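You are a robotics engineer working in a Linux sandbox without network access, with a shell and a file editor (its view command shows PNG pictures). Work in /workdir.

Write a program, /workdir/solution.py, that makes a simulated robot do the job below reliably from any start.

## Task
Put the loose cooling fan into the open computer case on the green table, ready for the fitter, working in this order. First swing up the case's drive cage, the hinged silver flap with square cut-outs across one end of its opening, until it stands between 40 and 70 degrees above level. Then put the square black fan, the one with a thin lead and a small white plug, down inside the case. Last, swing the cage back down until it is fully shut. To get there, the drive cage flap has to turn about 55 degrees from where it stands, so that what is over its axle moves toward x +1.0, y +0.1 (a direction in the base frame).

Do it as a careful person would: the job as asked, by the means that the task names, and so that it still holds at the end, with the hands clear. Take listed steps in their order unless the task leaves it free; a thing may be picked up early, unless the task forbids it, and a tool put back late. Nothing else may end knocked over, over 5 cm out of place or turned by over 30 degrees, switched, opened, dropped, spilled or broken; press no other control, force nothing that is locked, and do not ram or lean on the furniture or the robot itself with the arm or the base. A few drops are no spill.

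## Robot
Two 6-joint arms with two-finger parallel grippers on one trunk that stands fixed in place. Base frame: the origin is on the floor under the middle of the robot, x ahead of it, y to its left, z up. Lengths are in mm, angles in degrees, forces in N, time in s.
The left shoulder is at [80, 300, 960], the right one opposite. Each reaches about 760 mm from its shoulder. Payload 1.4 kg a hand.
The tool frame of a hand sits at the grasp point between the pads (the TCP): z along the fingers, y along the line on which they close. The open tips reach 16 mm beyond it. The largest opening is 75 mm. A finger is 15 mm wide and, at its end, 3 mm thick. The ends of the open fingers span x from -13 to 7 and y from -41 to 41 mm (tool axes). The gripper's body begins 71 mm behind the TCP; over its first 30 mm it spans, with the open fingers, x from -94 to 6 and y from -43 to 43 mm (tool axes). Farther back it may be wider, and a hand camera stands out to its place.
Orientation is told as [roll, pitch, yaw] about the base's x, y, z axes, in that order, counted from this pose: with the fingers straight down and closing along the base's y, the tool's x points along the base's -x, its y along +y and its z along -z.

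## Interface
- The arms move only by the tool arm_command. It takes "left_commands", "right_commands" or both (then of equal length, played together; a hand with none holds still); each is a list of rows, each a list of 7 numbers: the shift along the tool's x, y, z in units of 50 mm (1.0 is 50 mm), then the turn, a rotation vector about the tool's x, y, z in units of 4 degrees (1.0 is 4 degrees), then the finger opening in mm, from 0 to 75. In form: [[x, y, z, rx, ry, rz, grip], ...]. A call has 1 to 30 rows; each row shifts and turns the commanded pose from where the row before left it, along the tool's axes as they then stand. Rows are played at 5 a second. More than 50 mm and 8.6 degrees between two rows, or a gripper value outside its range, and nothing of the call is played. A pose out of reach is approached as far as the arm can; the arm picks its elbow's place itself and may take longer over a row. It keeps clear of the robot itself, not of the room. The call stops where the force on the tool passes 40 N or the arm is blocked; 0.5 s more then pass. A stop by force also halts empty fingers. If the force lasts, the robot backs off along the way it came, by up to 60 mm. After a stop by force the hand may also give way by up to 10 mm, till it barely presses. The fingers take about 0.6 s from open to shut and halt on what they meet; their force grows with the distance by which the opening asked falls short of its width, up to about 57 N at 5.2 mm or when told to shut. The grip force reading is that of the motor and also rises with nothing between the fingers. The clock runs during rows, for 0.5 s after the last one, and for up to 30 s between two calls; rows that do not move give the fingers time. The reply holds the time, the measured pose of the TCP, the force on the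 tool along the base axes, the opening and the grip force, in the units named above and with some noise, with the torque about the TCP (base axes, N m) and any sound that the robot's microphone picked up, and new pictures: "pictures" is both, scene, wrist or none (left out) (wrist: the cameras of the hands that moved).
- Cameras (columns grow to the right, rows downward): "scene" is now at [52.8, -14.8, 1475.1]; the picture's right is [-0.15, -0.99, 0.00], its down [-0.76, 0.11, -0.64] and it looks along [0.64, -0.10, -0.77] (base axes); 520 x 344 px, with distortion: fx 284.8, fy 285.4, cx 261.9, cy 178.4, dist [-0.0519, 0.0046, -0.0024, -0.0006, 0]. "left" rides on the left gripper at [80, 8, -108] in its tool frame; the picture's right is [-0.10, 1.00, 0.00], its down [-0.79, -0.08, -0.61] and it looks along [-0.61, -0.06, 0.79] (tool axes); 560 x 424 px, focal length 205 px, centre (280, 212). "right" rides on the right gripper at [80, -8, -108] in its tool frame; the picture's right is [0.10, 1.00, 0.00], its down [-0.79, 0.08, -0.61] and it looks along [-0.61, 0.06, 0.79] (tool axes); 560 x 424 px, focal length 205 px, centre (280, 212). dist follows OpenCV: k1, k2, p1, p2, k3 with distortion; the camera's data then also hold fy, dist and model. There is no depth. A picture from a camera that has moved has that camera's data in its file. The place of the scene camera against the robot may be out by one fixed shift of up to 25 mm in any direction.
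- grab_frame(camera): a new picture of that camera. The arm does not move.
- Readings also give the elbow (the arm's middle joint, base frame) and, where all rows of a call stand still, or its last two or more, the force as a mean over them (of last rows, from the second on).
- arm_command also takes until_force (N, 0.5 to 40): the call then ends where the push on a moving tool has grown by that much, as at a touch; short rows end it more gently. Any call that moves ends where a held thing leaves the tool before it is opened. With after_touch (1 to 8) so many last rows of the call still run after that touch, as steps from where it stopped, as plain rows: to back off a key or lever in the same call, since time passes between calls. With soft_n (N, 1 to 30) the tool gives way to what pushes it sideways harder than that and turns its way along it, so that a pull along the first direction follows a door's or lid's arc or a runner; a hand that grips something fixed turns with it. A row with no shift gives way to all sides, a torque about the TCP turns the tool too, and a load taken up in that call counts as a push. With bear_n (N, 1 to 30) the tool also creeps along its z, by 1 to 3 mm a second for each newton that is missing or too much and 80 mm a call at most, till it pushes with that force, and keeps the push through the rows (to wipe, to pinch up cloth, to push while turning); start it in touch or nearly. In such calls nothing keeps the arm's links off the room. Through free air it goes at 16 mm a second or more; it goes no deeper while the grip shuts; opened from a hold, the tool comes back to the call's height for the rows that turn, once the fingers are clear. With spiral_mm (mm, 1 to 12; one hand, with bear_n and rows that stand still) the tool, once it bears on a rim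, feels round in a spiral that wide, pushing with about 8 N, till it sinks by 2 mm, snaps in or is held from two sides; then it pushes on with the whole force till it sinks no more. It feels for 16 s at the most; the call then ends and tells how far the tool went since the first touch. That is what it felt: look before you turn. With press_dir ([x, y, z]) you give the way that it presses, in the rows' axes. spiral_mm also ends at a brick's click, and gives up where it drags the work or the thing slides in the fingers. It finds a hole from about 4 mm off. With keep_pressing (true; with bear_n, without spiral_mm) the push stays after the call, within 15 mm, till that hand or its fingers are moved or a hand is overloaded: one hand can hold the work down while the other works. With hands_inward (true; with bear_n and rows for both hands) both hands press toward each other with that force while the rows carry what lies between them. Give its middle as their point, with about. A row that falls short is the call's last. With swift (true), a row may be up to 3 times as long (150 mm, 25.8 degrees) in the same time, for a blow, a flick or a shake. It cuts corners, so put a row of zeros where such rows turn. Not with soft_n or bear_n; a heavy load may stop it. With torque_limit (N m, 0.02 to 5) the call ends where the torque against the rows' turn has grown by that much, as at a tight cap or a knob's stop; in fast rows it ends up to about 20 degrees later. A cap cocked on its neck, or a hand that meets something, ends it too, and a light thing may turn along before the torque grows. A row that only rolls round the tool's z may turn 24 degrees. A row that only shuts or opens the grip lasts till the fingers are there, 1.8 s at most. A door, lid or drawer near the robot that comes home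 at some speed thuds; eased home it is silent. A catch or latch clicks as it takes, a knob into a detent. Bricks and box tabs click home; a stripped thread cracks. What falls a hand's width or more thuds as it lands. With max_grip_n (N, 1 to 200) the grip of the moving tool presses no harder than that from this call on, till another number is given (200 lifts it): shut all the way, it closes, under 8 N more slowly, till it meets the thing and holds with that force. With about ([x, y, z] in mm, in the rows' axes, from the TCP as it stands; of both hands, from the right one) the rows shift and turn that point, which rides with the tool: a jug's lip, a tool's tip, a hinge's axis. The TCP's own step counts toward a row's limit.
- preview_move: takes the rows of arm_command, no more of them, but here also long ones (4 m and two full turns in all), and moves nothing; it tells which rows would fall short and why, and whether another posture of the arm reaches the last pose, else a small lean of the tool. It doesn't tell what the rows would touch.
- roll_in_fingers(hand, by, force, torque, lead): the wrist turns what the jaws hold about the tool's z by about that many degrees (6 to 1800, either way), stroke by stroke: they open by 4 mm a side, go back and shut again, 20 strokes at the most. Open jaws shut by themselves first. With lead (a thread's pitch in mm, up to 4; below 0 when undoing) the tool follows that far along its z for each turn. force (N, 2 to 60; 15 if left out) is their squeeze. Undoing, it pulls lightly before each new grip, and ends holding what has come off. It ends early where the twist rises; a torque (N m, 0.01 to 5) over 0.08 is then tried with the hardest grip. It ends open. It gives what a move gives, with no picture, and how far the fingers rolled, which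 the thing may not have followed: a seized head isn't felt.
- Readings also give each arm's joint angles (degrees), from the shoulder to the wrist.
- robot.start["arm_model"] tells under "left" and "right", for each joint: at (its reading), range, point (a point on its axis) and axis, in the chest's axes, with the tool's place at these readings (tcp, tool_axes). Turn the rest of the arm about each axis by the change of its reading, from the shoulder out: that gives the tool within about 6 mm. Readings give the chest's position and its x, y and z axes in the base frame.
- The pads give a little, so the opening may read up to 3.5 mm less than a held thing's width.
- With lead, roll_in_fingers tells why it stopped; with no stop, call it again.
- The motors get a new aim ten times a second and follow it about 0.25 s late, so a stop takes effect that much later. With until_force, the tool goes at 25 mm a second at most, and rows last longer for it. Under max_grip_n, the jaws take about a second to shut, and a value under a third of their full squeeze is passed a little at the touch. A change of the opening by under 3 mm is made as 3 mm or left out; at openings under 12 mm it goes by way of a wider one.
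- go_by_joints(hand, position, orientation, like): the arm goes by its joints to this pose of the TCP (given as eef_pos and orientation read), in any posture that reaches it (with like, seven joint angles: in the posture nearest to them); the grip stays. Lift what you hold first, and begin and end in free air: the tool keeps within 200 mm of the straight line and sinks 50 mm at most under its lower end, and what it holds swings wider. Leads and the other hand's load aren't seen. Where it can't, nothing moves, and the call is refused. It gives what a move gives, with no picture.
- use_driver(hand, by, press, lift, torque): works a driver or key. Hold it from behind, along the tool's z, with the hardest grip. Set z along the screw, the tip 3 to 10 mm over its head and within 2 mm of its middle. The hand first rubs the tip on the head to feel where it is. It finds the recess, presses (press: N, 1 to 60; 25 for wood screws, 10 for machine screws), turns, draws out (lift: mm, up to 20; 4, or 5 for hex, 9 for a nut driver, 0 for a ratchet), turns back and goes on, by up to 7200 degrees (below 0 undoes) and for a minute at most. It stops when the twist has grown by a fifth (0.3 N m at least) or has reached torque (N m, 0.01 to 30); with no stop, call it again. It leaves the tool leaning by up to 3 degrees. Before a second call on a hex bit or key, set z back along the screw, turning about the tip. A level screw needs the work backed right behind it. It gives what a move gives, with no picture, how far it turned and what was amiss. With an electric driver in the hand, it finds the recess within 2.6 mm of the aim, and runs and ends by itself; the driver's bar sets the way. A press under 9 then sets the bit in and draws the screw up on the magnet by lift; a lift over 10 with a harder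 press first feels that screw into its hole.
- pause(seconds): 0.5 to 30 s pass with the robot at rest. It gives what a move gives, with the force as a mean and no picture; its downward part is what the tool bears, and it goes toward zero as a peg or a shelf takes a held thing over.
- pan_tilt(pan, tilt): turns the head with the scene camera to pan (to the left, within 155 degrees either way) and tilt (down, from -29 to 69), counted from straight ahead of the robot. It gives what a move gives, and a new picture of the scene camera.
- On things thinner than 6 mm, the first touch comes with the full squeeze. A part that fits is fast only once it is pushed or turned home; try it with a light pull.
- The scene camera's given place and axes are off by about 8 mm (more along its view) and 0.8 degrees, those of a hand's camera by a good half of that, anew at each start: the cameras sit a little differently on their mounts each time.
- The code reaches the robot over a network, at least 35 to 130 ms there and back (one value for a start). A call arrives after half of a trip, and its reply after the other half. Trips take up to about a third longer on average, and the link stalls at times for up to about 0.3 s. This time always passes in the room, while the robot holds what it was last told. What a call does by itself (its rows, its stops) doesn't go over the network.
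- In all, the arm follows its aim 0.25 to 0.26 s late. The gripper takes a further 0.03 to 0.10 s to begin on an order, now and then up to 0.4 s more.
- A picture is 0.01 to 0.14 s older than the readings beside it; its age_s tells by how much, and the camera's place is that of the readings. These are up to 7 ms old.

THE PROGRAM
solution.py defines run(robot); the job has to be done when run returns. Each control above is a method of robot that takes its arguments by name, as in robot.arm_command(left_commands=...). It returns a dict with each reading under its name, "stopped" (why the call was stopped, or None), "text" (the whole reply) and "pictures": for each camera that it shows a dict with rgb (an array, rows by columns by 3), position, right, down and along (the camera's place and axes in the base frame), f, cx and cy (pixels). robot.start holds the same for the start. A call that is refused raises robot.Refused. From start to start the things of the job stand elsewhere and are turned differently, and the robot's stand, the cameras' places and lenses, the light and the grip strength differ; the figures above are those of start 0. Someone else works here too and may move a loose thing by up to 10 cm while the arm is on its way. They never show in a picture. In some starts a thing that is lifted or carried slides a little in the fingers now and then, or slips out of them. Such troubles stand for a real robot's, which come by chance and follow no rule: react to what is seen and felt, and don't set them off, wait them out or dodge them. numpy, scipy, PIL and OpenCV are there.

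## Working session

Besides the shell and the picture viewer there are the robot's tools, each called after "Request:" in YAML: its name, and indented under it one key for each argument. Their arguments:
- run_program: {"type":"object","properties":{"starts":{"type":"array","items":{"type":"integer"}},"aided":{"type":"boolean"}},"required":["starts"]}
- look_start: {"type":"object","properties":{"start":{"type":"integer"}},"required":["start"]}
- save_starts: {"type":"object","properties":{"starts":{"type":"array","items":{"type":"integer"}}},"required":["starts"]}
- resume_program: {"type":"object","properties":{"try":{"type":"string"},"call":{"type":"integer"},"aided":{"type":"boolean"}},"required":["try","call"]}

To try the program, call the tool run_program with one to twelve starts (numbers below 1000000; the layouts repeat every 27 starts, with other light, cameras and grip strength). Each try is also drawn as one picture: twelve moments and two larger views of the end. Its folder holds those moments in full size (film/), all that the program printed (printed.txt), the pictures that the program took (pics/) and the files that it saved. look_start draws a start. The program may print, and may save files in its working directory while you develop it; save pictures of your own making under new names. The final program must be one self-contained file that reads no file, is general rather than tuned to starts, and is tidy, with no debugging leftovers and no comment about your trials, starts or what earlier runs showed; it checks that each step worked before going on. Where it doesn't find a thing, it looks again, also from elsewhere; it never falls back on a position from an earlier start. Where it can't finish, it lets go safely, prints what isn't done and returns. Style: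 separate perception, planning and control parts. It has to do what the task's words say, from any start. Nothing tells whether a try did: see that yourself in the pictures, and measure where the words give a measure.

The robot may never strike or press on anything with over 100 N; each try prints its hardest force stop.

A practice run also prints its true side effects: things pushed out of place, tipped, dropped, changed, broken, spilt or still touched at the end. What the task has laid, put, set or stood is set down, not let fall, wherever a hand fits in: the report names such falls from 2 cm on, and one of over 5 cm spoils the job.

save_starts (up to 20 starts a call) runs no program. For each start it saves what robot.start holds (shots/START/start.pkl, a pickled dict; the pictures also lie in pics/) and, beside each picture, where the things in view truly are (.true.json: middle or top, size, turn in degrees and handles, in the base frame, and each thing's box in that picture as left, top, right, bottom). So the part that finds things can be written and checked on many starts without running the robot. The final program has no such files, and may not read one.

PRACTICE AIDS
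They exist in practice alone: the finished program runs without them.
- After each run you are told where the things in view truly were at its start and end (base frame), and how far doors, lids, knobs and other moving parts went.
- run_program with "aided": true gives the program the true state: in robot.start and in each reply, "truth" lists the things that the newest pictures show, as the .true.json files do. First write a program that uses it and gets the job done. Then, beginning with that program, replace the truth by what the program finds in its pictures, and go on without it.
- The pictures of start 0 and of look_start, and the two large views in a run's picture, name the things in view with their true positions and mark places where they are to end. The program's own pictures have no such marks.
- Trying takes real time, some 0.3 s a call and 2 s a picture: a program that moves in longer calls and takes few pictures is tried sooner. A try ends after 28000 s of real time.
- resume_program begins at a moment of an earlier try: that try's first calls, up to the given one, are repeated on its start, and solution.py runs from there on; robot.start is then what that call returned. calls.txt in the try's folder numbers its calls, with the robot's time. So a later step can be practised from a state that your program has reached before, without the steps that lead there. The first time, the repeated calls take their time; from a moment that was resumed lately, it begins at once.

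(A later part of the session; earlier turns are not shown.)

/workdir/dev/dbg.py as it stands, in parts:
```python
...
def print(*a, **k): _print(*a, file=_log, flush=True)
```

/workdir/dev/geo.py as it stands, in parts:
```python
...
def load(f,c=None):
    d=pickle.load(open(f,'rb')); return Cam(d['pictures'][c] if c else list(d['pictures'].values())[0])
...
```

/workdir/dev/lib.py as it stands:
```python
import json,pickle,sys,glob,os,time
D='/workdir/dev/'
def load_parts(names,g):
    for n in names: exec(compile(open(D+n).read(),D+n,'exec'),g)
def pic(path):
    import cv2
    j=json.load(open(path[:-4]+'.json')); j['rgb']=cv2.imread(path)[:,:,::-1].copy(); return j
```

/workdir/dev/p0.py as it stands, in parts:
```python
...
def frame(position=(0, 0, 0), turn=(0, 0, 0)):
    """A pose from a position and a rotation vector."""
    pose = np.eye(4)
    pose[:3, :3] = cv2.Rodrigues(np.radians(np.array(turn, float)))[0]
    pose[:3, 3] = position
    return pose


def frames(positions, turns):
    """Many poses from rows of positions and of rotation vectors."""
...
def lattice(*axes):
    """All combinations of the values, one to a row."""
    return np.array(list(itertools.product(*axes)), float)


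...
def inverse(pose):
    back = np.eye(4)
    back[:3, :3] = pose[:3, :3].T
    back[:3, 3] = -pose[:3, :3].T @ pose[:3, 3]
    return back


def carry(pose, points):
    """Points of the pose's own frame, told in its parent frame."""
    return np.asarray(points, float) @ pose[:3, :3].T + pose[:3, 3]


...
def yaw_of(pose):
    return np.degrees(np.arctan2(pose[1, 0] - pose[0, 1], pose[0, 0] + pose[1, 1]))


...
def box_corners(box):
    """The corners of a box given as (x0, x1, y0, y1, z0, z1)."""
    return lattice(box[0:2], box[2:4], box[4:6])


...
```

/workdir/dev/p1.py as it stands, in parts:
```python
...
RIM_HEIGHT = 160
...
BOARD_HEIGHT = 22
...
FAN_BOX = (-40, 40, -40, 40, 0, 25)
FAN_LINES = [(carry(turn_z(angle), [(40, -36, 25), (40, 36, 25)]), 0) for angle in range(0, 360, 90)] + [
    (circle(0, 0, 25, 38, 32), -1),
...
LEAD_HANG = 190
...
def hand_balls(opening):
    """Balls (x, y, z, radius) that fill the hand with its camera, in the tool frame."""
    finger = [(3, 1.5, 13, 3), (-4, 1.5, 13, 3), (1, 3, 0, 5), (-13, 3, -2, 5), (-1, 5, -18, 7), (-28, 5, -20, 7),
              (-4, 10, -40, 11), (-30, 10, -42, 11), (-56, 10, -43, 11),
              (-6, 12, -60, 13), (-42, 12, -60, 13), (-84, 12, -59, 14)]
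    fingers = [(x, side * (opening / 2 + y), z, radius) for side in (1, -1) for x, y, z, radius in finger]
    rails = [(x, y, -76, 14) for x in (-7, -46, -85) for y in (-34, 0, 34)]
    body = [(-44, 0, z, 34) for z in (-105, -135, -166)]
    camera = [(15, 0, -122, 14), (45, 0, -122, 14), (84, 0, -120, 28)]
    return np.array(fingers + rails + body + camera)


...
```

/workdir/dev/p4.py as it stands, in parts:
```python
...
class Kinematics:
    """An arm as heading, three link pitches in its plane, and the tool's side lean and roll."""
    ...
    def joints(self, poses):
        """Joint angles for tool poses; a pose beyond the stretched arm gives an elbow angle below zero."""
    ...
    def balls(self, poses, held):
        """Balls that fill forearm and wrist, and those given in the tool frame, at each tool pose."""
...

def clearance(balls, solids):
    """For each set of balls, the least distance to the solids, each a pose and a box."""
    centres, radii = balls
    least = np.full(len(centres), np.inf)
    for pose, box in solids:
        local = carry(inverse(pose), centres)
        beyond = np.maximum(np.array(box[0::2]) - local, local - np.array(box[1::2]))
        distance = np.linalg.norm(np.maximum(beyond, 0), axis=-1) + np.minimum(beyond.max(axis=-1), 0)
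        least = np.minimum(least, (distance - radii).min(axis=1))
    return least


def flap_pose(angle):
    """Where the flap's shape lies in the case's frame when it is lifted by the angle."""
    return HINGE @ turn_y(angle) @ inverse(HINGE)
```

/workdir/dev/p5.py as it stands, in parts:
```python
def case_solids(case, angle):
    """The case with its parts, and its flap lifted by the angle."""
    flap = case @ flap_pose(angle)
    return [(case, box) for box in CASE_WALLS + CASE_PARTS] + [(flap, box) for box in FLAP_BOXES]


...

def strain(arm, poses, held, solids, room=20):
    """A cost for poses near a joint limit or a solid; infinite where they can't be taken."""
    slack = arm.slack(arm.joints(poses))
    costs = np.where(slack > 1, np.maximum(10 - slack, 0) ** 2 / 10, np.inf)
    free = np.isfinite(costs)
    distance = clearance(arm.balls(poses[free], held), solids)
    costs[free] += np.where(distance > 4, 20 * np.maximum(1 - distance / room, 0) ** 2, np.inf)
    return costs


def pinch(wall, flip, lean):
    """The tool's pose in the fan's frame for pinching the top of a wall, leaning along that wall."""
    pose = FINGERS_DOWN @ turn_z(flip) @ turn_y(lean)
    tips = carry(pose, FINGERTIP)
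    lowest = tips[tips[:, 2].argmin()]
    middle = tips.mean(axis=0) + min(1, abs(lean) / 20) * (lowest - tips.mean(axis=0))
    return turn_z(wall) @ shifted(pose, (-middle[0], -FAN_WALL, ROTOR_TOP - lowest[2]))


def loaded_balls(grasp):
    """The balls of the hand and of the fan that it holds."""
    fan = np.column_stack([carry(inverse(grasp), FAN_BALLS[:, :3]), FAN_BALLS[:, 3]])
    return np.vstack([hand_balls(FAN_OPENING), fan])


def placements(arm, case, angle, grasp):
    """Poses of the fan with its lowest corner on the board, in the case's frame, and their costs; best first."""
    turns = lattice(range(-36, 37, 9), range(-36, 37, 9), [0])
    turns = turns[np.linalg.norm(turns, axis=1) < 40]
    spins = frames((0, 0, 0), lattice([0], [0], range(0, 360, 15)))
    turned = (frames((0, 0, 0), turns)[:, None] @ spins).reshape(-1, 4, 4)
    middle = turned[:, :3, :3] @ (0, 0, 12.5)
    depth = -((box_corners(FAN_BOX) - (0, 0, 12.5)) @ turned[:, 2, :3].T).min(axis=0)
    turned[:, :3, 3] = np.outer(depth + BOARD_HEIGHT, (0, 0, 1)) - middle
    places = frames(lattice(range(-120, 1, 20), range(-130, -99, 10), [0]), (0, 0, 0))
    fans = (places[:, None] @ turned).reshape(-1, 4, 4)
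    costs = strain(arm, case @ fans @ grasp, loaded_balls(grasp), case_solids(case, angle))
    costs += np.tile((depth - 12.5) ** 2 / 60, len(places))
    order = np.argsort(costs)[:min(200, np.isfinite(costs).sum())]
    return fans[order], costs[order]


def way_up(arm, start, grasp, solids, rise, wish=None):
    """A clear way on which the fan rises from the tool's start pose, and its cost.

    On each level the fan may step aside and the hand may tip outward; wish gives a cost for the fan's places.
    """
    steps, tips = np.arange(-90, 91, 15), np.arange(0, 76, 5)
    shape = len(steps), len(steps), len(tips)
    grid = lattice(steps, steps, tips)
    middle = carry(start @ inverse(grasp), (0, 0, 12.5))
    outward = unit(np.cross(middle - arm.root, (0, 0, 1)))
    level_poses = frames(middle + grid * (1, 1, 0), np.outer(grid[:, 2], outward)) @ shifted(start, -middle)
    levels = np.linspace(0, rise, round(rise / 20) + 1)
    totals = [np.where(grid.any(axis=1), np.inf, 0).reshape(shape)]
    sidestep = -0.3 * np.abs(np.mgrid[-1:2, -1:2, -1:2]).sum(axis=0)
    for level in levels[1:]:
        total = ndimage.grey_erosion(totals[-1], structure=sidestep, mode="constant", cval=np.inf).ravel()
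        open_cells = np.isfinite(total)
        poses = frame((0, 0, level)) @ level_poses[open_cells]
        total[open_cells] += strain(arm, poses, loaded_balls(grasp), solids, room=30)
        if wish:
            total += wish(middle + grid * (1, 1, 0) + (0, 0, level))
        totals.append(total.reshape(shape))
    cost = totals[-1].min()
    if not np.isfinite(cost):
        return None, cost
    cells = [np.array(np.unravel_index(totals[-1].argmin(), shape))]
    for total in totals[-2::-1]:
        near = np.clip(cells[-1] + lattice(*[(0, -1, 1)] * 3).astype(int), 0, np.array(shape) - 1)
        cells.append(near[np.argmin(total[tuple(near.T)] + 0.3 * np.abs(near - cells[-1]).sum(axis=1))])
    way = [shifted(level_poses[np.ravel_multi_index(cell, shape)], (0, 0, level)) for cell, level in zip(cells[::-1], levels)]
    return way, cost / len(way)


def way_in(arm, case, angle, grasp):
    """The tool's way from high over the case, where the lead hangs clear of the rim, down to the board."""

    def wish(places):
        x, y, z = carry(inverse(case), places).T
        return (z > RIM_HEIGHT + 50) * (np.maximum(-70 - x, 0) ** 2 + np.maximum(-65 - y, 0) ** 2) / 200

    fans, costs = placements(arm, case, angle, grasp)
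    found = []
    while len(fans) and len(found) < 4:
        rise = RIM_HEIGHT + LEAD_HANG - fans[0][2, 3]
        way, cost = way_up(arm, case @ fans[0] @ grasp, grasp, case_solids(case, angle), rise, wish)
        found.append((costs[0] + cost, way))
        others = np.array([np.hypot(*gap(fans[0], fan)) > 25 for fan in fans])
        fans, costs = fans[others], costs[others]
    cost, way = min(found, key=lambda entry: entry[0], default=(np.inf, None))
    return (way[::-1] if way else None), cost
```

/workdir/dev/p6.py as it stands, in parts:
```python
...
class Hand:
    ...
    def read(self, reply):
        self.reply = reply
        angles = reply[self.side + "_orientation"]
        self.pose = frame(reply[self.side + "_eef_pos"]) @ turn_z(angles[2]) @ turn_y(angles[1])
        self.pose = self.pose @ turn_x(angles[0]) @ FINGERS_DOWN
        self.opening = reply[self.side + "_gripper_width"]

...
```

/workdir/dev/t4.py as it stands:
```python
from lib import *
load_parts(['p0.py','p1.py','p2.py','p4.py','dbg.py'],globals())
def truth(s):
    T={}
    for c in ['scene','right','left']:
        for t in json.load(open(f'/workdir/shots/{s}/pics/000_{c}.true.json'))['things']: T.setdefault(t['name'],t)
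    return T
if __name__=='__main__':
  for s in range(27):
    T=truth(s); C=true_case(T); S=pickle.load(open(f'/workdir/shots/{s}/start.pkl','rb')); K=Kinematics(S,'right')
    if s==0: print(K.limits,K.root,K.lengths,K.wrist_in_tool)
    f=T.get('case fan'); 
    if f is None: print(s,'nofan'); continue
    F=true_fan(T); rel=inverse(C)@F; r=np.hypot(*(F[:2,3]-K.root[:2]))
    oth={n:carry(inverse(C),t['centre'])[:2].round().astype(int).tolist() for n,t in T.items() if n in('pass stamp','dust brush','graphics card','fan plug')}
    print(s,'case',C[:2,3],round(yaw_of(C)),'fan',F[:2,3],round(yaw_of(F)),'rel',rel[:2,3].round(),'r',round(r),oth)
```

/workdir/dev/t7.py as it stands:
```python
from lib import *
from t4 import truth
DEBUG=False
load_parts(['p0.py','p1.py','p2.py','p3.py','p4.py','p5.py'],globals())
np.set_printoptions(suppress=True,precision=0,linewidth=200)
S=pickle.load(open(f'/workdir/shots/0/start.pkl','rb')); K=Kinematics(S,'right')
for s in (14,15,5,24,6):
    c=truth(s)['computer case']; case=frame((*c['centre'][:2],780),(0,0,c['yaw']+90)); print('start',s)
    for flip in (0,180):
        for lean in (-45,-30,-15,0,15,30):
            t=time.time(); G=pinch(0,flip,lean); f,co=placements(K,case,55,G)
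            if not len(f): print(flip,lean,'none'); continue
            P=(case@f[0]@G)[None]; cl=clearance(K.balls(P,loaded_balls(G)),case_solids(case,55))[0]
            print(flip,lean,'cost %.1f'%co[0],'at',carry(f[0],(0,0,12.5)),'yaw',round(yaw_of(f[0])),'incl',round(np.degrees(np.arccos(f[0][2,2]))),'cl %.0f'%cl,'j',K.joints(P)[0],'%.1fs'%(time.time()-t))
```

```bash
cd /workdir/dev; python3 - <<'EOF'
s=open('p5.py').read()
s=s.replace("lattice(range(-36, 37, 9), range(-36, 37, 9), [0])","lattice(range(-70, 71, 10), range(-70, 71, 10), [0])").replace("axis=1) < 40]","axis=1) < 75]")
s=s.replace("range(-130, -99, 10)","range(-135, -89, 15)")
open('p5.py','w').write(s)
s=open('p1.py').read()
s=s.replace("(84, 0, -120, 28)","(84, 0, -120, 25)")
open('p1.py','w').write(s)
EOF
sed -i 's/for s in (14,15,5,24,6)/for s in (15,5,18,24,6)/' t7.py; python3 t7.py
```

```text
start 15
0 -45 cost 13.0 at [-120. -120.   54.] yaw 90 incl 22 cl 8 j [ 27.  56.  34.  70.  18. -64.] 3.3s
0 -30 cost 7.9 at [ -80. -120.   54.] yaw 90 incl 22 cl 14 j [ 28.  57.  33.  63.   9. -65.] 3.1s
0 -15 cost 5.0 at [ -80. -120.   47.] yaw 90 incl 20 cl 13 j [ 29.  60.  29.  66.   4. -62.] 3.0s
0 0 cost 6.0 at [ -80. -120.   53.] yaw 90 incl 30 cl 17 j [ 35.  59.  34.  62. -17. -59.] 2.4s
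0 15 cost 12.1 at [ -80. -120.   55.] yaw 105 incl 32 cl 10 j [ 38.  58.  37.  60. -24. -68.] 1.9s
0 30 cost 14.6 at [   0. -105.   60.] yaw 135 incl 36 cl 11 j [ 34.  64.  31.  48. -17. -97.] 1.5s
180 -45 cost 11.3 at [   0. -120.   47.] yaw 165 incl 14 cl 7 j [ 32.  60.  41.  32. -29.  40.] 2.8s
180 -30 cost 10.5 at [-120. -120.   48.] yaw 180 incl 14 cl 8 j [31. 55. 38. 65. -2. 33.] 3.0s
180 -15 cost 10.7 at [-120. -120.   41.] yaw 180 incl 10 cl 6 j [30. 61. 27. 74.  1. 32.] 2.8s
180 0 cost 11.9 at [ -40. -120.   47.] yaw -75 incl 14 cl 7 j [ 30.  62.  28.  76.   4. -75.] 2.4s
180 15 cost 12.5 at [   0. -105.   44.] yaw -45 incl 14 cl 5 j [  31.   67.   25.   71.  -11. -103.] 1.9s
180 30 cost 14.9 at [ -20. -120.   55.] yaw -60 incl 22 cl 7 j [ 34.  62.  35.  67. -19. -84.] 1.6s
start 5
0 -45 cost 19.2 at [-100. -120.   65.] yaw 75 incl 36 cl 12 j [ 29.  60.  28.  60.   0. -57.] 2.5s
0 -30 cost 11.9 at [ -80. -120.   59.] yaw 90 incl 32 cl 14 j [ 27.  59.  31.  55.   6. -69.] 2.5s
0 -15 cost 6.9 at [ -80. -120.   53.] yaw 90 incl 30 cl 15 j [ 29.  62.  28.  57.  -0. -65.] 2.0s
0 0 cost 12.4 at [ -40. -120.   58.] yaw 105 incl 41 cl 12 j [ 30.  63.  30.  47. -11. -79.] 1.8s
0 15 cost 14.2 at [   0. -105.   58.] yaw 135 incl 42 cl 11 j [  29.   69.   23.   44.   -4. -102.] 1.5s
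0 30 cost 16.7 at [   0. -120.   58.] yaw 135 incl 42 cl 8 j [  31.   69.   28.   36.  -20. -101.] 1.2s
180 -45 cost 16.6 at [   0. -120.   52.] yaw 165 incl 22 cl 6 j [ 27.  70.  21.  39. -19.  42.] 2.4s
180 -30 cost 25.5 at [   0. -105.   64.] yaw 150 incl 36 cl 5 j [ 28.  67.  25.  36. -22.  56.] 2.5s
180 -15 cost 13.5 at [-120. -120.   48.] yaw 180 incl 14 cl 6 j [30. 63. 25. 66. -4. 30.] 2.1s
180 0 cost 17.9 at [-100. -120.   59.] yaw 180 incl 32 cl 8 j [30. 59. 32. 58. -6. 28.] 1.7s
180 15 cost 24.9 at [   0. -105.   53.] yaw -45 incl 22 cl 4 j [  30.   73.   16.   64.  -16. -106.] 1.4s
180 30 cost 28.5 at [ -20. -105.   69.] yaw -60 incl 41 cl 7 j [ 28.  64.  27.  61.  -0. -85.] 1.1s
start 18
0 -45 cost 20.1 at [ -80. -120.   68.] yaw 75 incl 42 cl 15 j [ 34.  63.  26.  51.  -5. -58.] 2.0s
0 -30 cost 15.7 at [ -60. -120.   63.] yaw 90 incl 41 cl 14 j [ 32.  62.  30.  45.  -1. -69.] 2.0s
0 -15 cost 12.1 at [ -60. -120.   57.] yaw 90 incl 40 cl 12 j [ 34.  65.  25.  48.  -7. -65.] 1.8s
0 0 cost 17.9 at [ -20. -120.   63.] yaw 105 incl 51 cl 13 j [ 35.  71.  21.  40. -18. -78.] 1.5s
0 15 cost 18.2 at [ -20. -120.   64.] yaw 120 incl 50 cl 12 j [ 33.  66.  29.  36. -12. -85.] 1.2s
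0 30 cost 15.9 at [   0. -120.   61.] yaw 150 incl 45 cl 11 j [  32.   67.   30.   32.   -7. -109.] 0.9s
180 -45 none
180 -30 cost 31.3 at [   0. -105.   70.] yaw 150 incl 45 cl 6 j [ 34.  67.  30.  22. -31.  57.] 2.1s
180 -15 none
180 0 cost 41.0 at [ -20. -105.   77.] yaw 120 incl 61 cl 6 j [ 36.  69.  22.  37. -39.  77.] 1.5s
180 15 cost 33.8 at [ -80. -120.   72.] yaw 165 incl 51 cl 5 j [32. 63. 23. 56. -6. 42.] 1.2s
180 30 none
start 24
0 -45 cost 23.8 at [ -60. -120.   70.] yaw 75 incl 50 cl 12 j [ 39.  64.  27.  41. -14. -58.] 2.0s
0 -30 cost 20.7 at [ -40. -120.   66.] yaw 90 incl 51 cl 11 j [ 37.  63.  32.  33. -10. -68.] 2.0s
0 -15 cost 18.0 at [ -20. -120.   63.] yaw 105 incl 51 cl 10 j [ 36.  67.  27.  34.  -6. -77.] 1.6s
0 0 cost 21.5 at [ -60. -120.   64.] yaw 105 incl 45 cl 8 j [ 38.  65.  25.  46. -10. -68.] 1.3s
0 15 cost 20.5 at [ -40. -105.   65.] yaw 135 incl 50 cl 10 j [ 37.  63.  34.  33.  -5. -90.] 1.0s
0 30 cost 23.5 at [   0. -105.   66.] yaw 150 incl 54 cl 8 j [  35.   69.   27.   28.   -6. -100.] 0.8s
180 -45 none
180 -30 none
180 -15 none
180 0 none
180 15 none
180 30 none
start 6
0 -45 cost 31.0 at [ -40. -120.   71.] yaw 90 incl 54 cl 7 j [ 56.  66.  26.  41. -21. -56.] 2.0s
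0 -30 cost 29.1 at [ -20. -120.   71.] yaw 105 incl 60 cl 8 j [ 57.  62.  39.  26. -23. -70.] 1.9s
0 -15 cost 18.0 at [ -40. -120.   63.] yaw 105 incl 51 cl 10 j [ 58.  68.  25.  41. -26. -59.] 1.9s
0 0 cost 27.2 at [ -40. -105.   64.] yaw 120 incl 50 cl 5 j [ 57.  69.  22.  42. -20. -65.] 1.5s
0 15 cost 24.7 at [ -40. -105.   65.] yaw 135 incl 50 cl 10 j [ 57.  71.  19.  45. -23. -73.] 1.2s
0 30 cost 26.4 at [-40. -90.  68.] yaw 165 incl 50 cl 7 j [ 55.  64.  32.  35.  -9. -94.] 0.9s
180 -45 none
180 -30 none
180 -15 none
180 0 none
180 15 none
180 30 none
```

```bash
cd /workdir/dev; python3 - <<'EOF'
s=open('p4.py').read()
a=s.index('def clearance'); b=s.index('def flap_pose')
s=s[:a]+'''def clearances(balls, solids):
    """For each solid, a pose and a box, and each set of balls, the least distance between them."""
    centres, radii = balls
    points = centres.reshape(-1, 3).T.astype(np.float32)
    least = []
    for pose, box in solids:
        low, high = np.array(box[0::2]), np.array(box[1::2])
        back = inverse(pose @ frame((low + high) / 2)).astype(np.float32)
        beyond = np.abs(back[:3, :3] @ points + back[:3, 3:]) - np.float32((high - low) / 2)[:, None]
        distance = np.sqrt((np.maximum(beyond, 0) ** 2).sum(axis=0)) + np.minimum(beyond.max(axis=0), 0)
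        least.append((distance.reshape(centres.shape[:2]) - radii).min(axis=1))
    return np.array(least)


'''+s[b:]
open('p4.py','w').write(s)
s=open('p5.py').read()
a=s.index('def strain'); b=s.index('def pinch')
s=s[:a]+'''def strain(arm, poses, held, solids, room=25):
    """A cost for poses near a joint limit or a solid; UNFIT or more where they can't be taken."""
    slack = arm.slack(arm.joints(poses))
    costs = np.maximum(10 - slack, 0) ** 2 / 10 + np.where(slack < 1, 3 * UNFIT, 0)
    free = slack > -10
    distances = clearances(arm.balls(poses[free], held), solids)
    costs[free] += (20 * np.maximum(1 - distances / room, 0) ** 2).sum(axis=0) + UNFIT * (distances.min(axis=0) < 4)
    return costs


def optimise(cost_of, low, high, count=6000):
    """The values within the bounds that cost least, and their cost; cost_of takes rows of values."""
    chance = np.random.default_rng(0)
    low, high = np.array(low, float), np.array(high, float)
    values = chance.uniform(low, high, (count, len(low)))
    for spread in (0.1, 0.06, 0.03, 0.015):
        best = values[np.argsort(cost_of(values))[:20]]
        varied = np.repeat(best, count // 80, axis=0)
        values = np.vstack([best, np.clip(varied + spread * (high - low) * chance.normal(size=varied.shape), low, high)])
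    costs = cost_of(values)
    return values[costs.argmin()], costs.min()


'''+s[b:]
a=s.index('def placements'); b=s.index('def way_up')
s=s[:a]+'''def plan_placement(arm, case, angle, grasp):
    """The tool's pose that sets the fan on the board beside the cooler, as level as can be, and its cost."""
    held, solids = loaded_balls(grasp), case_solids(case, angle)

    def fans_at(values):
        fans = frames((0, 0, 0), values[:, 2:5] * (1, 1, 0)) @ frames((0, 0, 0), values[:, 2:5] * (0, 0, 1))
        depth = -((box_corners(FAN_BOX) - FAN_MIDDLE) @ fans[:, 2, :3].T).min(axis=0)
        fans[:, :3, 3] = np.column_stack([values[:, :2], BOARD_HEIGHT + depth]) - fans[:, :3, :3] @ FAN_MIDDLE
        return case @ fans, depth - FAN_MIDDLE[2]

    def cost_of(values):
        fans, sink = fans_at(values)
        return strain(arm, fans @ grasp, held, solids) + sink ** 2 / 60

    values, cost = optimise(cost_of, (-95, -135, -55, -55, -180), (0, -95, 55, 55, 180), count=20000)
    return fans_at(values[None])[0][0] @ grasp, cost


'''+s[b:]
a=s.index('    fans, costs = placements')
s=s[:a]+'''    rise = case[2, 3] + RIM_HEIGHT + LEAD_HANG - carry(placement @ inverse(grasp), FAN_MIDDLE)[2]
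    way, cost = way_up(arm, placement, grasp, case_solids(case, angle), rise, wish)
    return way[::-1], cost
'''
s=s.replace("def way_in(arm, case, angle, grasp):","def way_in(arm, case, angle, grasp, placement):")
s=s.replace("carry(start @ inverse(grasp), (0, 0, 12.5))","carry(start @ inverse(grasp), FAN_MIDDLE)")
s=s.replace('''    cost = totals[-1].min()
    if not np.isfinite(cost):
        return None, cost
''','').replace("return way, cost / len(way)","return way, totals[-1].min()")
s=s.replace("open_cells = np.isfinite(total)","open_cells = total < total.min() + UNFIT").replace("solids, room=30)\n","solids, room=30)\n        total[~open_cells] = np.inf\n")
open('p5.py','w').write('\n\nUNFIT = 1000\n'+s)
s=open('p1.py').read()
s=s.replace("FAN_LINES = [","FAN_MIDDLE = np.array([0, 0, 12.5])\nFAN_LINES = [")
open('p1.py','w').write(s)
EOF
cat > t7.py <<'EOF'
from lib import *
from t4 import truth
DEBUG=False
load_parts(['p0.py','p1.py','p2.py','p3.py','p4.py','p5.py'],globals())
np.set_printoptions(suppress=True,precision=0,linewidth=200)
S=pickle.load(open(f'/workdir/shots/0/start.pkl','rb')); K=Kinematics(S,'right')
for s in (15,5,24,6):
    c=truth(s)['computer case']; case=frame((*c['centre'][:2],780),(0,0,c['yaw']+90)); print('start',s)
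    for flip,lean in ((0,-40),(0,-30),(0,-20),(0,-10),(0,0),(180,-20),(180,15)):
            t=time.time(); G=pinch(0,flip,lean); P,co=plan_placement(K,case,55,G); f=inverse(case)@P@inverse(G); t1=time.time()
            cl=clearances(K.balls(P[None],loaded_balls(G)),case_solids(case,55))[:,0]
            way,c2=way_in(K,case,55,G,P); W=np.array(way); cw=clearances(K.balls(W,loaded_balls(G)),case_solids(case,55)).min(0)
            print(flip,lean,'cost %.0f'%co,'at',carry(f,FAN_MIDDLE),'yaw',round(yaw_of(f)),'incl',round(np.degrees(np.arccos(f[2,2]))),'cl',np.sort(cl)[:3],'roll %.0f'%K.joints(P[None])[0,5],'| way %.0f'%c2,'cl %.0f'%cw.min(),'sl %.0f'%K.slack(K.joints(W)).min(),'top',carry(inverse(case)@way[0]@inverse(G),FAN_MIDDLE),'%.1f+%.1fs'%(t1-t,time.time()-t1))
EOF
python3 t7.py
```

```text
start 15
0 -40 cost 15 at [ -78. -120.   60.] yaw 86 incl 28 cl [17. 19. 19.] roll -63 | way 29 cl 16 sl 9 top [-63. -60. 350.] 0.3+0.1s
0 -30 cost 12 at [ -78. -121.   56.] yaw 87 incl 24 cl [17. 17. 20.] roll -62 | way 28 cl 17 sl 5 top [-63. -61. 350.] 0.3+0.1s
0 -20 cost 10 at [ -74. -121.   53.] yaw 89 incl 23 cl [17. 17. 19.] roll -62 | way 26 cl 17 sl 7 top [-59. -61. 350.] 0.3+0.1s
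0 -10 cost 8 at [ -67. -122.   50.] yaw 90 incl 24 cl [17. 19. 19.] roll -62 | way 24 cl 17 sl 10 top [-67. -62. 350.] 0.3+0.1s
0 0 cost 10 at [ -73. -123.   52.] yaw 90 incl 28 cl [16. 19. 20.] roll -59 | way 25 cl 15 sl 10 top [-73. -63. 350.] 0.3+0.1s
180 -20 cost 23 at [  -2. -102.   64.] yaw 141 incl 34 cl [12. 15. 22.] roll 65 | way 12 cl 12 sl 9 top [ -2. -57. 350.] 0.3+0.1s
180 15 cost 19 at [ -37. -126.   57.] yaw -86 incl 25 cl [13. 13. 22.] roll -61 | way 26 cl 8 sl 6 top [-22. -66. 350.] 0.2+0.1s
start 5
0 -40 cost 19 at [ -80. -118.   64.] yaw 84 incl 35 cl [15. 20. 20.] roll -65 | way 34 cl 14 sl 9 top [-65. -58. 350.] 0.3+0.1s
0 -30 cost 16 at [ -75. -120.   60.] yaw 87 incl 32 cl [16. 18. 19.] roll -66 | way 33 cl 16 sl 7 top [-60. -60. 350.] 0.3+0.1s
0 -20 cost 14 at [ -78. -122.   56.] yaw 89 incl 31 cl [17. 18. 19.] roll -66 | way 32 cl 17 sl 7 top [-63. -62. 350.] 0.3+0.1s
0 -10 cost 11 at [ -78. -122.   54.] yaw 90 incl 32 cl [17. 19. 19.] roll -64 | way 33 cl 17 sl 2 top [-63. -62. 350.] 0.3+0.1s
0 0 cost 14 at [ -73. -122.   58.] yaw 92 incl 35 cl [16. 19. 22.] roll -65 | way 31 cl 13 sl 9 top [-58. -62. 350.] 0.3+0.1s
180 -20 cost 33 at [  -0. -105.   71.] yaw 139 incl 45 cl [13. 14. 19.] roll 61 | way 14 cl 13 sl 9 top [-15. -60. 350.] 0.3+0.1s
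180 15 cost 42 at [ -36. -112.   79.] yaw 98 incl 68 cl [15. 16. 19.] roll 92 | way 19 cl 15 sl 8 top [ -6. -67. 350.] 0.2+0.1s
start 24
0 -40 cost 27 at [ -50. -123.   68.] yaw 82 incl 48 cl [14. 15. 20.] roll -62 | way 45 cl 5 sl 9 top [-68. -64. 350.] 0.2+0.1s
0 -30 cost 25 at [ -53. -124.   64.] yaw 85 incl 45 cl [13. 14. 20.] roll -62 | way 45 cl 6 sl 9 top [-56. -64. 350.] 0.2+0.1s
0 -20 cost 23 at [ -46. -123.   61.] yaw 94 incl 45 cl [12. 13. 20.] roll -66 | way 46 cl 6 sl 9 top [-64. -63. 350.] 0.2+0.1s
0 -10 cost 23 at [ -45. -122.   61.] yaw 98 incl 46 cl [13. 13. 19.] roll -66 | way 45 cl 5 sl 8 top [-63. -63. 350.] 0.2+0.1s
0 0 cost 26 at [ -24. -118.   62.] yaw 115 incl 50 cl [13. 13. 16.] roll -80 | way 46 cl 4 sl 8 top [-42. -59. 350.] 0.2+0.1s
180 -20 cost 1056 at [ -33. -135.   65.] yaw -32 incl 63 cl [-9. 23. 24.] roll -115 | way 5566 cl -9 sl 1 top [-20. -89. 350.] 0.3+0.1s
180 15 cost 61 at [ -84. -119.   72.] yaw 176 incl 54 cl [ 7. 10. 10.] roll 38 | way 69 cl 4 sl 8 top [-73. -59. 350.] 0.2+0.1s
start 6
0 -40 cost 34 at [ -34. -122.   69.] yaw 87 incl 53 cl [10. 14. 19.] roll -54 | way 51 cl 4 sl 8 top [-56. -64. 350.] 0.3+0.2s
0 -30 cost 32 at [ -33. -121.   66.] yaw 95 incl 50 cl [ 9. 13. 18.] roll -56 | way 53 cl 5 sl 7 top [-56. -64. 350.] 0.3+0.1s
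0 -20 cost 30 at [ -34. -120.   62.] yaw 104 incl 48 cl [ 8. 12. 17.] roll -58 | way 1058 cl 3 sl 4 top [-56. -62. 350.] 0.3+0.1s
0 -10 cost 30 at [ -24. -119.   62.] yaw 112 incl 50 cl [ 9. 11. 17.] roll -64 | way 60 cl 6 sl 1 top [-47. -62. 350.] 0.3+0.1s
0 0 cost 29 at [ -13. -117.   62.] yaw 126 incl 51 cl [ 9. 11. 17.] roll -73 | way 60 cl 8 sl 1 top [-35. -60. 350.] 0.3+0.1s
180 -20 cost 1042 at [  -4. -128.   63.] yaw -20 incl 59 cl [-5. 22. 29.] roll -108 | way 5403 cl -9 sl 10 top [-11. -68. 350.] 0.3+0.1s
180 15 cost 1052 at [ -38. -135.   62.] yaw -1 incl 55 cl [-10.  25.  32.] roll -111 | way 4357 cl -10 sl 6 top [ -1. -70. 350.] 0.3+0.1s
```

```bash
cd /workdir/dev; ls; wc -l p*.py dbg.py lib.py; cat p0.py p1.py
```

```text
a.png
avg.py
b.png
ba.pkl
ba.py
base.py
casefit.py
dbg.py
e1.py
e2.py
e3.py
e4.py
e5.py
e6.py
e7.py
fanfit.py
fing.py
fingba.py
geo.py
hand.py
kin.py
lib.py
log.txt
m0.png
m1.png
m2.png
mk.sh
mont.py
p0.py
p1.py
p2.py
p3.py
p4.py
p5.py
p6.py
pnp1.py
poses.pkl
show.py
sweep.py
t1.py
t2.py
t3.py
t4.py
t5.py
t6.py
t7.py
tab.py
zoom.py
  103 p0.py
   98 p1.py
  186 p2.py
   59 p3.py
  102 p4.py
  113 p5.py
   86 p6.py
   16 pnp1.py
   19 dbg.py
    7 lib.py
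  789 total
"""Put the loose fan into the open computer case: lift the drive cage, set the fan down, shut the cage.

Lengths are in mm and angles in degrees. Poses are 4 x 4 matrices, in the base frame unless named otherwise.
"""
import itertools
from dataclasses import dataclass

import cv2
import numpy as np
from scipy import ndimage
from scipy.spatial.transform import Rotation


# ----------------------------------------------------------------------------------------------
# Geometry
# ----------------------------------------------------------------------------------------------

def frame(position=(0, 0, 0), turn=(0, 0, 0)):
    """A pose from a position and a rotation vector."""
    pose = np.eye(4)
    pose[:3, :3] = cv2.Rodrigues(np.radians(np.array(turn, float)))[0]
    pose[:3, 3] = position
    return pose


def frames(positions, turns):
    """Many poses from rows of positions and of rotation vectors."""
    positions, turns = np.broadcast_arrays(np.asarray(positions, float), np.asarray(turns, float))
    poses = np.tile(np.eye(4), (len(positions), 1, 1))
    poses[:, :3, :3] = Rotation.from_rotvec(np.radians(turns)).as_matrix()
    poses[:, :3, 3] = positions
    return poses


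def lattice(*axes):
    """All combinations of the values, one to a row."""
    return np.array(list(itertools.product(*axes)), float)


def turn_x(angle):
    return frame(turn=(angle, 0, 0))


def turn_y(angle):
    return frame(turn=(0, angle, 0))


def turn_z(angle):
    return frame(turn=(0, 0, angle))


def inverse(pose):
    back = np.eye(4)
    back[:3, :3] = pose[:3, :3].T
    back[:3, 3] = -pose[:3, :3].T @ pose[:3, 3]
    return back


def carry(pose, points):
    """Points of the pose's own frame, told in its parent frame."""
    return np.asarray(points, float) @ pose[:3, :3].T + pose[:3, 3]


def shifted(pose, shift):
    return frame(shift) @ pose


def rotation_vector(pose):
    return np.degrees(Rotation.from_matrix(pose[:3, :3]).as_rotvec())


def gap(first, second):
    """Distance and angle between two poses."""
    step = inverse(first) @ second
    return np.linalg.norm(step[:3, 3]), np.linalg.norm(rotation_vector(step))


def blend(first, second, share):
    step = inverse(first) @ second
    return first @ frame(step[:3, 3] * share, rotation_vector(step) * share)


def yaw_of(pose):
    return np.degrees(np.arctan2(pose[1, 0] - pose[0, 1], pose[0, 0] + pose[1, 1]))


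def upright(pose):
    """The pose with its lean taken out."""
    return frame(pose[:3, 3], (0, 0, yaw_of(pose)))


def unit(vectors):
    vectors = np.asarray(vectors, float)
    return vectors / np.maximum(np.linalg.norm(vectors, axis=-1, keepdims=True), 1e-9)


def box_corners(box):
    """The corners of a box given as (x0, x1, y0, y1, z0, z1)."""
    return lattice(box[0:2], box[2:4], box[4:6])


FINGERS_DOWN = turn_y(180)


# ----------------------------------------------------------------------------------------------
# Shapes of the things and of the hand
# ----------------------------------------------------------------------------------------------

def circle(x, y, z, radius, sides):
    angles = np.linspace(0, 2 * np.pi, sides + 1)
    return [(x + radius * np.cos(a), y + radius * np.sin(a), z) for a in angles]


def rectangle(x0, x1, y0, y1, z):
    return [(x0, y0, z), (x1, y0, z), (x1, y1, z), (x0, y1, z), (x0, y0, z)]


TABLE_HEIGHT = 780

# The case's frame lies on the table under its middle, with x toward the flap's hinge.
RIM_HEIGHT = 160
CASE_BOX = (-190, 195, -188, 185, 0, RIM_HEIGHT)
HINGE = frame((151, 0, 157))
CASE_LINES = [
    ([(-172, -163, 158), (-172, 77, 158)], 1),
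    ([(-185.8, 170, 158), (-185.8, -178, 158)], 1),
    ([(20, -166.5, 158), (-166, -166.5, 158)], 1),
    ([(-180, -188, 158.6), (180, -188, 158.6)], 0),
    ([(-180, 185, 158.6), (180, 185, 158.6)], 0),
    ([(-38, 150.3, 157.3), (40, 150.3, 157.3)], 1),
    ([(-160, 78.5, 149.2), (-39.3, 78.5, 149.2), (-39.3, 148, 149.2)], 1),
    ([(41.4, 148, 154.7), (41.4, 108, 154.7)], 1),
    (circle(-71, -20.5, 70.5, 17.1, 16), 1),
]
FLAP_LINES = [
    ([(24.3, 90, 153.4), (24.3, -160, 153.4)], 1),
    (rectangle(110.1, 145.5, 33.5, 69, 154.8), -1),
    (rectangle(106.8, 145.5, -33.9, 4, 154.8), -1),
    (rectangle(67.7, 145.5, -101.3, -65.1, 154.8), -1),
    (rectangle(67.7, 145.5, -160.9, -131, 154.8), -1),
]
CASE_WALLS = [
    (-192, -176, -188, 185, 0, RIM_HEIGHT), (151, 195, -188, 185, 0, RIM_HEIGHT),
    (-186, 195, -188, -180, 0, RIM_HEIGHT), (-186, 195, 150, 185, 0, RIM_HEIGHT),
    (-186, 195, -188, -166, 150, RIM_HEIGHT), (-192, -171, -188, 185, 150, RIM_HEIGHT),
]
CASE_PARTS = [
    (-176, -39, 78, 150, 0, 150),  # power supply
    (41, 151, 103, 150, 0, 156),  # optical drive bay
    (-113, -29, -62, 21, 0, 75),  # processor cooler
    (-176, -135, -70, 78, 0, 50),  # sockets
    (-3, 22, -90, 48, 0, 35),  # memory
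]
BOARD_HEIGHT = 22
FLAP_EDGE, FLAP_TOP, FLAP_UNDERSIDE = 24, 157, 147
FLAP_BOXES = [(FLAP_EDGE, 151, -163, 95, FLAP_UNDERSIDE, FLAP_TOP), (52, 151, -45, 85, 120, FLAP_TOP)]

# The fan's frame lies under the middle of its lower face.
FAN_BOX = (-40, 40, -40, 40, 0, 25)
FAN_MIDDLE = np.array([0, 0, 12.5])
FAN_LINES = [(carry(turn_z(angle), [(40, -36, 25), (40, 36, 25)]), 0) for angle in range(0, 360, 90)] + [
    (circle(0, 0, 25, 38, 32), -1),
    (circle(0, 0, 22, 15.3, 16), 0),
]
FAN_BALLS = np.array([(x, y, z, 6) for x in (-35, 0, 35) for y in (-35, 0, 35) for z in (6, 19)], float)
FAN_WALL, ROTOR_TOP = 39, 23
FAN_OPENING = 20
LEAD_HANG = 190

FINGERTIP = np.array([(6, 0, 16), (-7, 0, 16)], float)


def finger_lines(opening):
    """The fingers' outline as a hand's camera sees it, in the tool frame."""
    edges = [[(6, 3, 13), (6, 6.7, -9)], [(6, 7.9, -14), (6, 21.3, -46)],
             [(-8, -0.3, 12), (-42, 1.7, -25)], [(5, 0.8, 15.8), (5, 2.4, 15.8)]]
    return [([(x, side * (opening / 2 + y), z) for x, y, z in edge], 0) for side in (1, -1) for edge in edges]


def hand_hulls(opening):
    """Convex parts of the hand that cover its camera's picture, in the tool frame."""
    finger = [(6, 0, 16), (6, 3, 16), (-8, 0, 16), (6, 25, -60), (6, 0, -60), (-70, 0, -60), (-70, 25, -60)]
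    fingers = [[(x, side * (opening / 2 + y), z) for x, y, z in finger] for side in (1, -1)]
    return fingers + [box_corners((-90, 7, -45 - opening / 4, 45 + opening / 4, -140, -56))]


def hand_balls(opening):
    """Balls (x, y, z, radius) that fill the hand with its camera, in the tool frame."""
    finger = [(3, 1.5, 13, 3), (-4, 1.5, 13, 3), (1, 3, 0, 5), (-13, 3, -2, 5), (-1, 5, -18, 7), (-28, 5, -20, 7),
              (-4, 10, -40, 11), (-30, 10, -42, 11), (-56, 10, -43, 11),
              (-6, 12, -60, 13), (-42, 12, -60, 13), (-84, 12, -59, 14)]
    fingers = [(x, side * (opening / 2 + y), z, radius) for side in (1, -1) for x, y, z, radius in finger]
    rails = [(x, y, -76, 14) for x in (-7, -46, -85) for y in (-34, 0, 34)]
    body = [(-44, 0, z, 34) for z in (-105, -135, -166)]
    camera = [(15, 0, -122, 14), (45, 0, -122, 14), (84, 0, -120, 25)]
    return np.array(fingers + rails + body + camera)


# ----------------------------------------------------------------------------------------------
# Perception
# ----------------------------------------------------------------------------------------------
```

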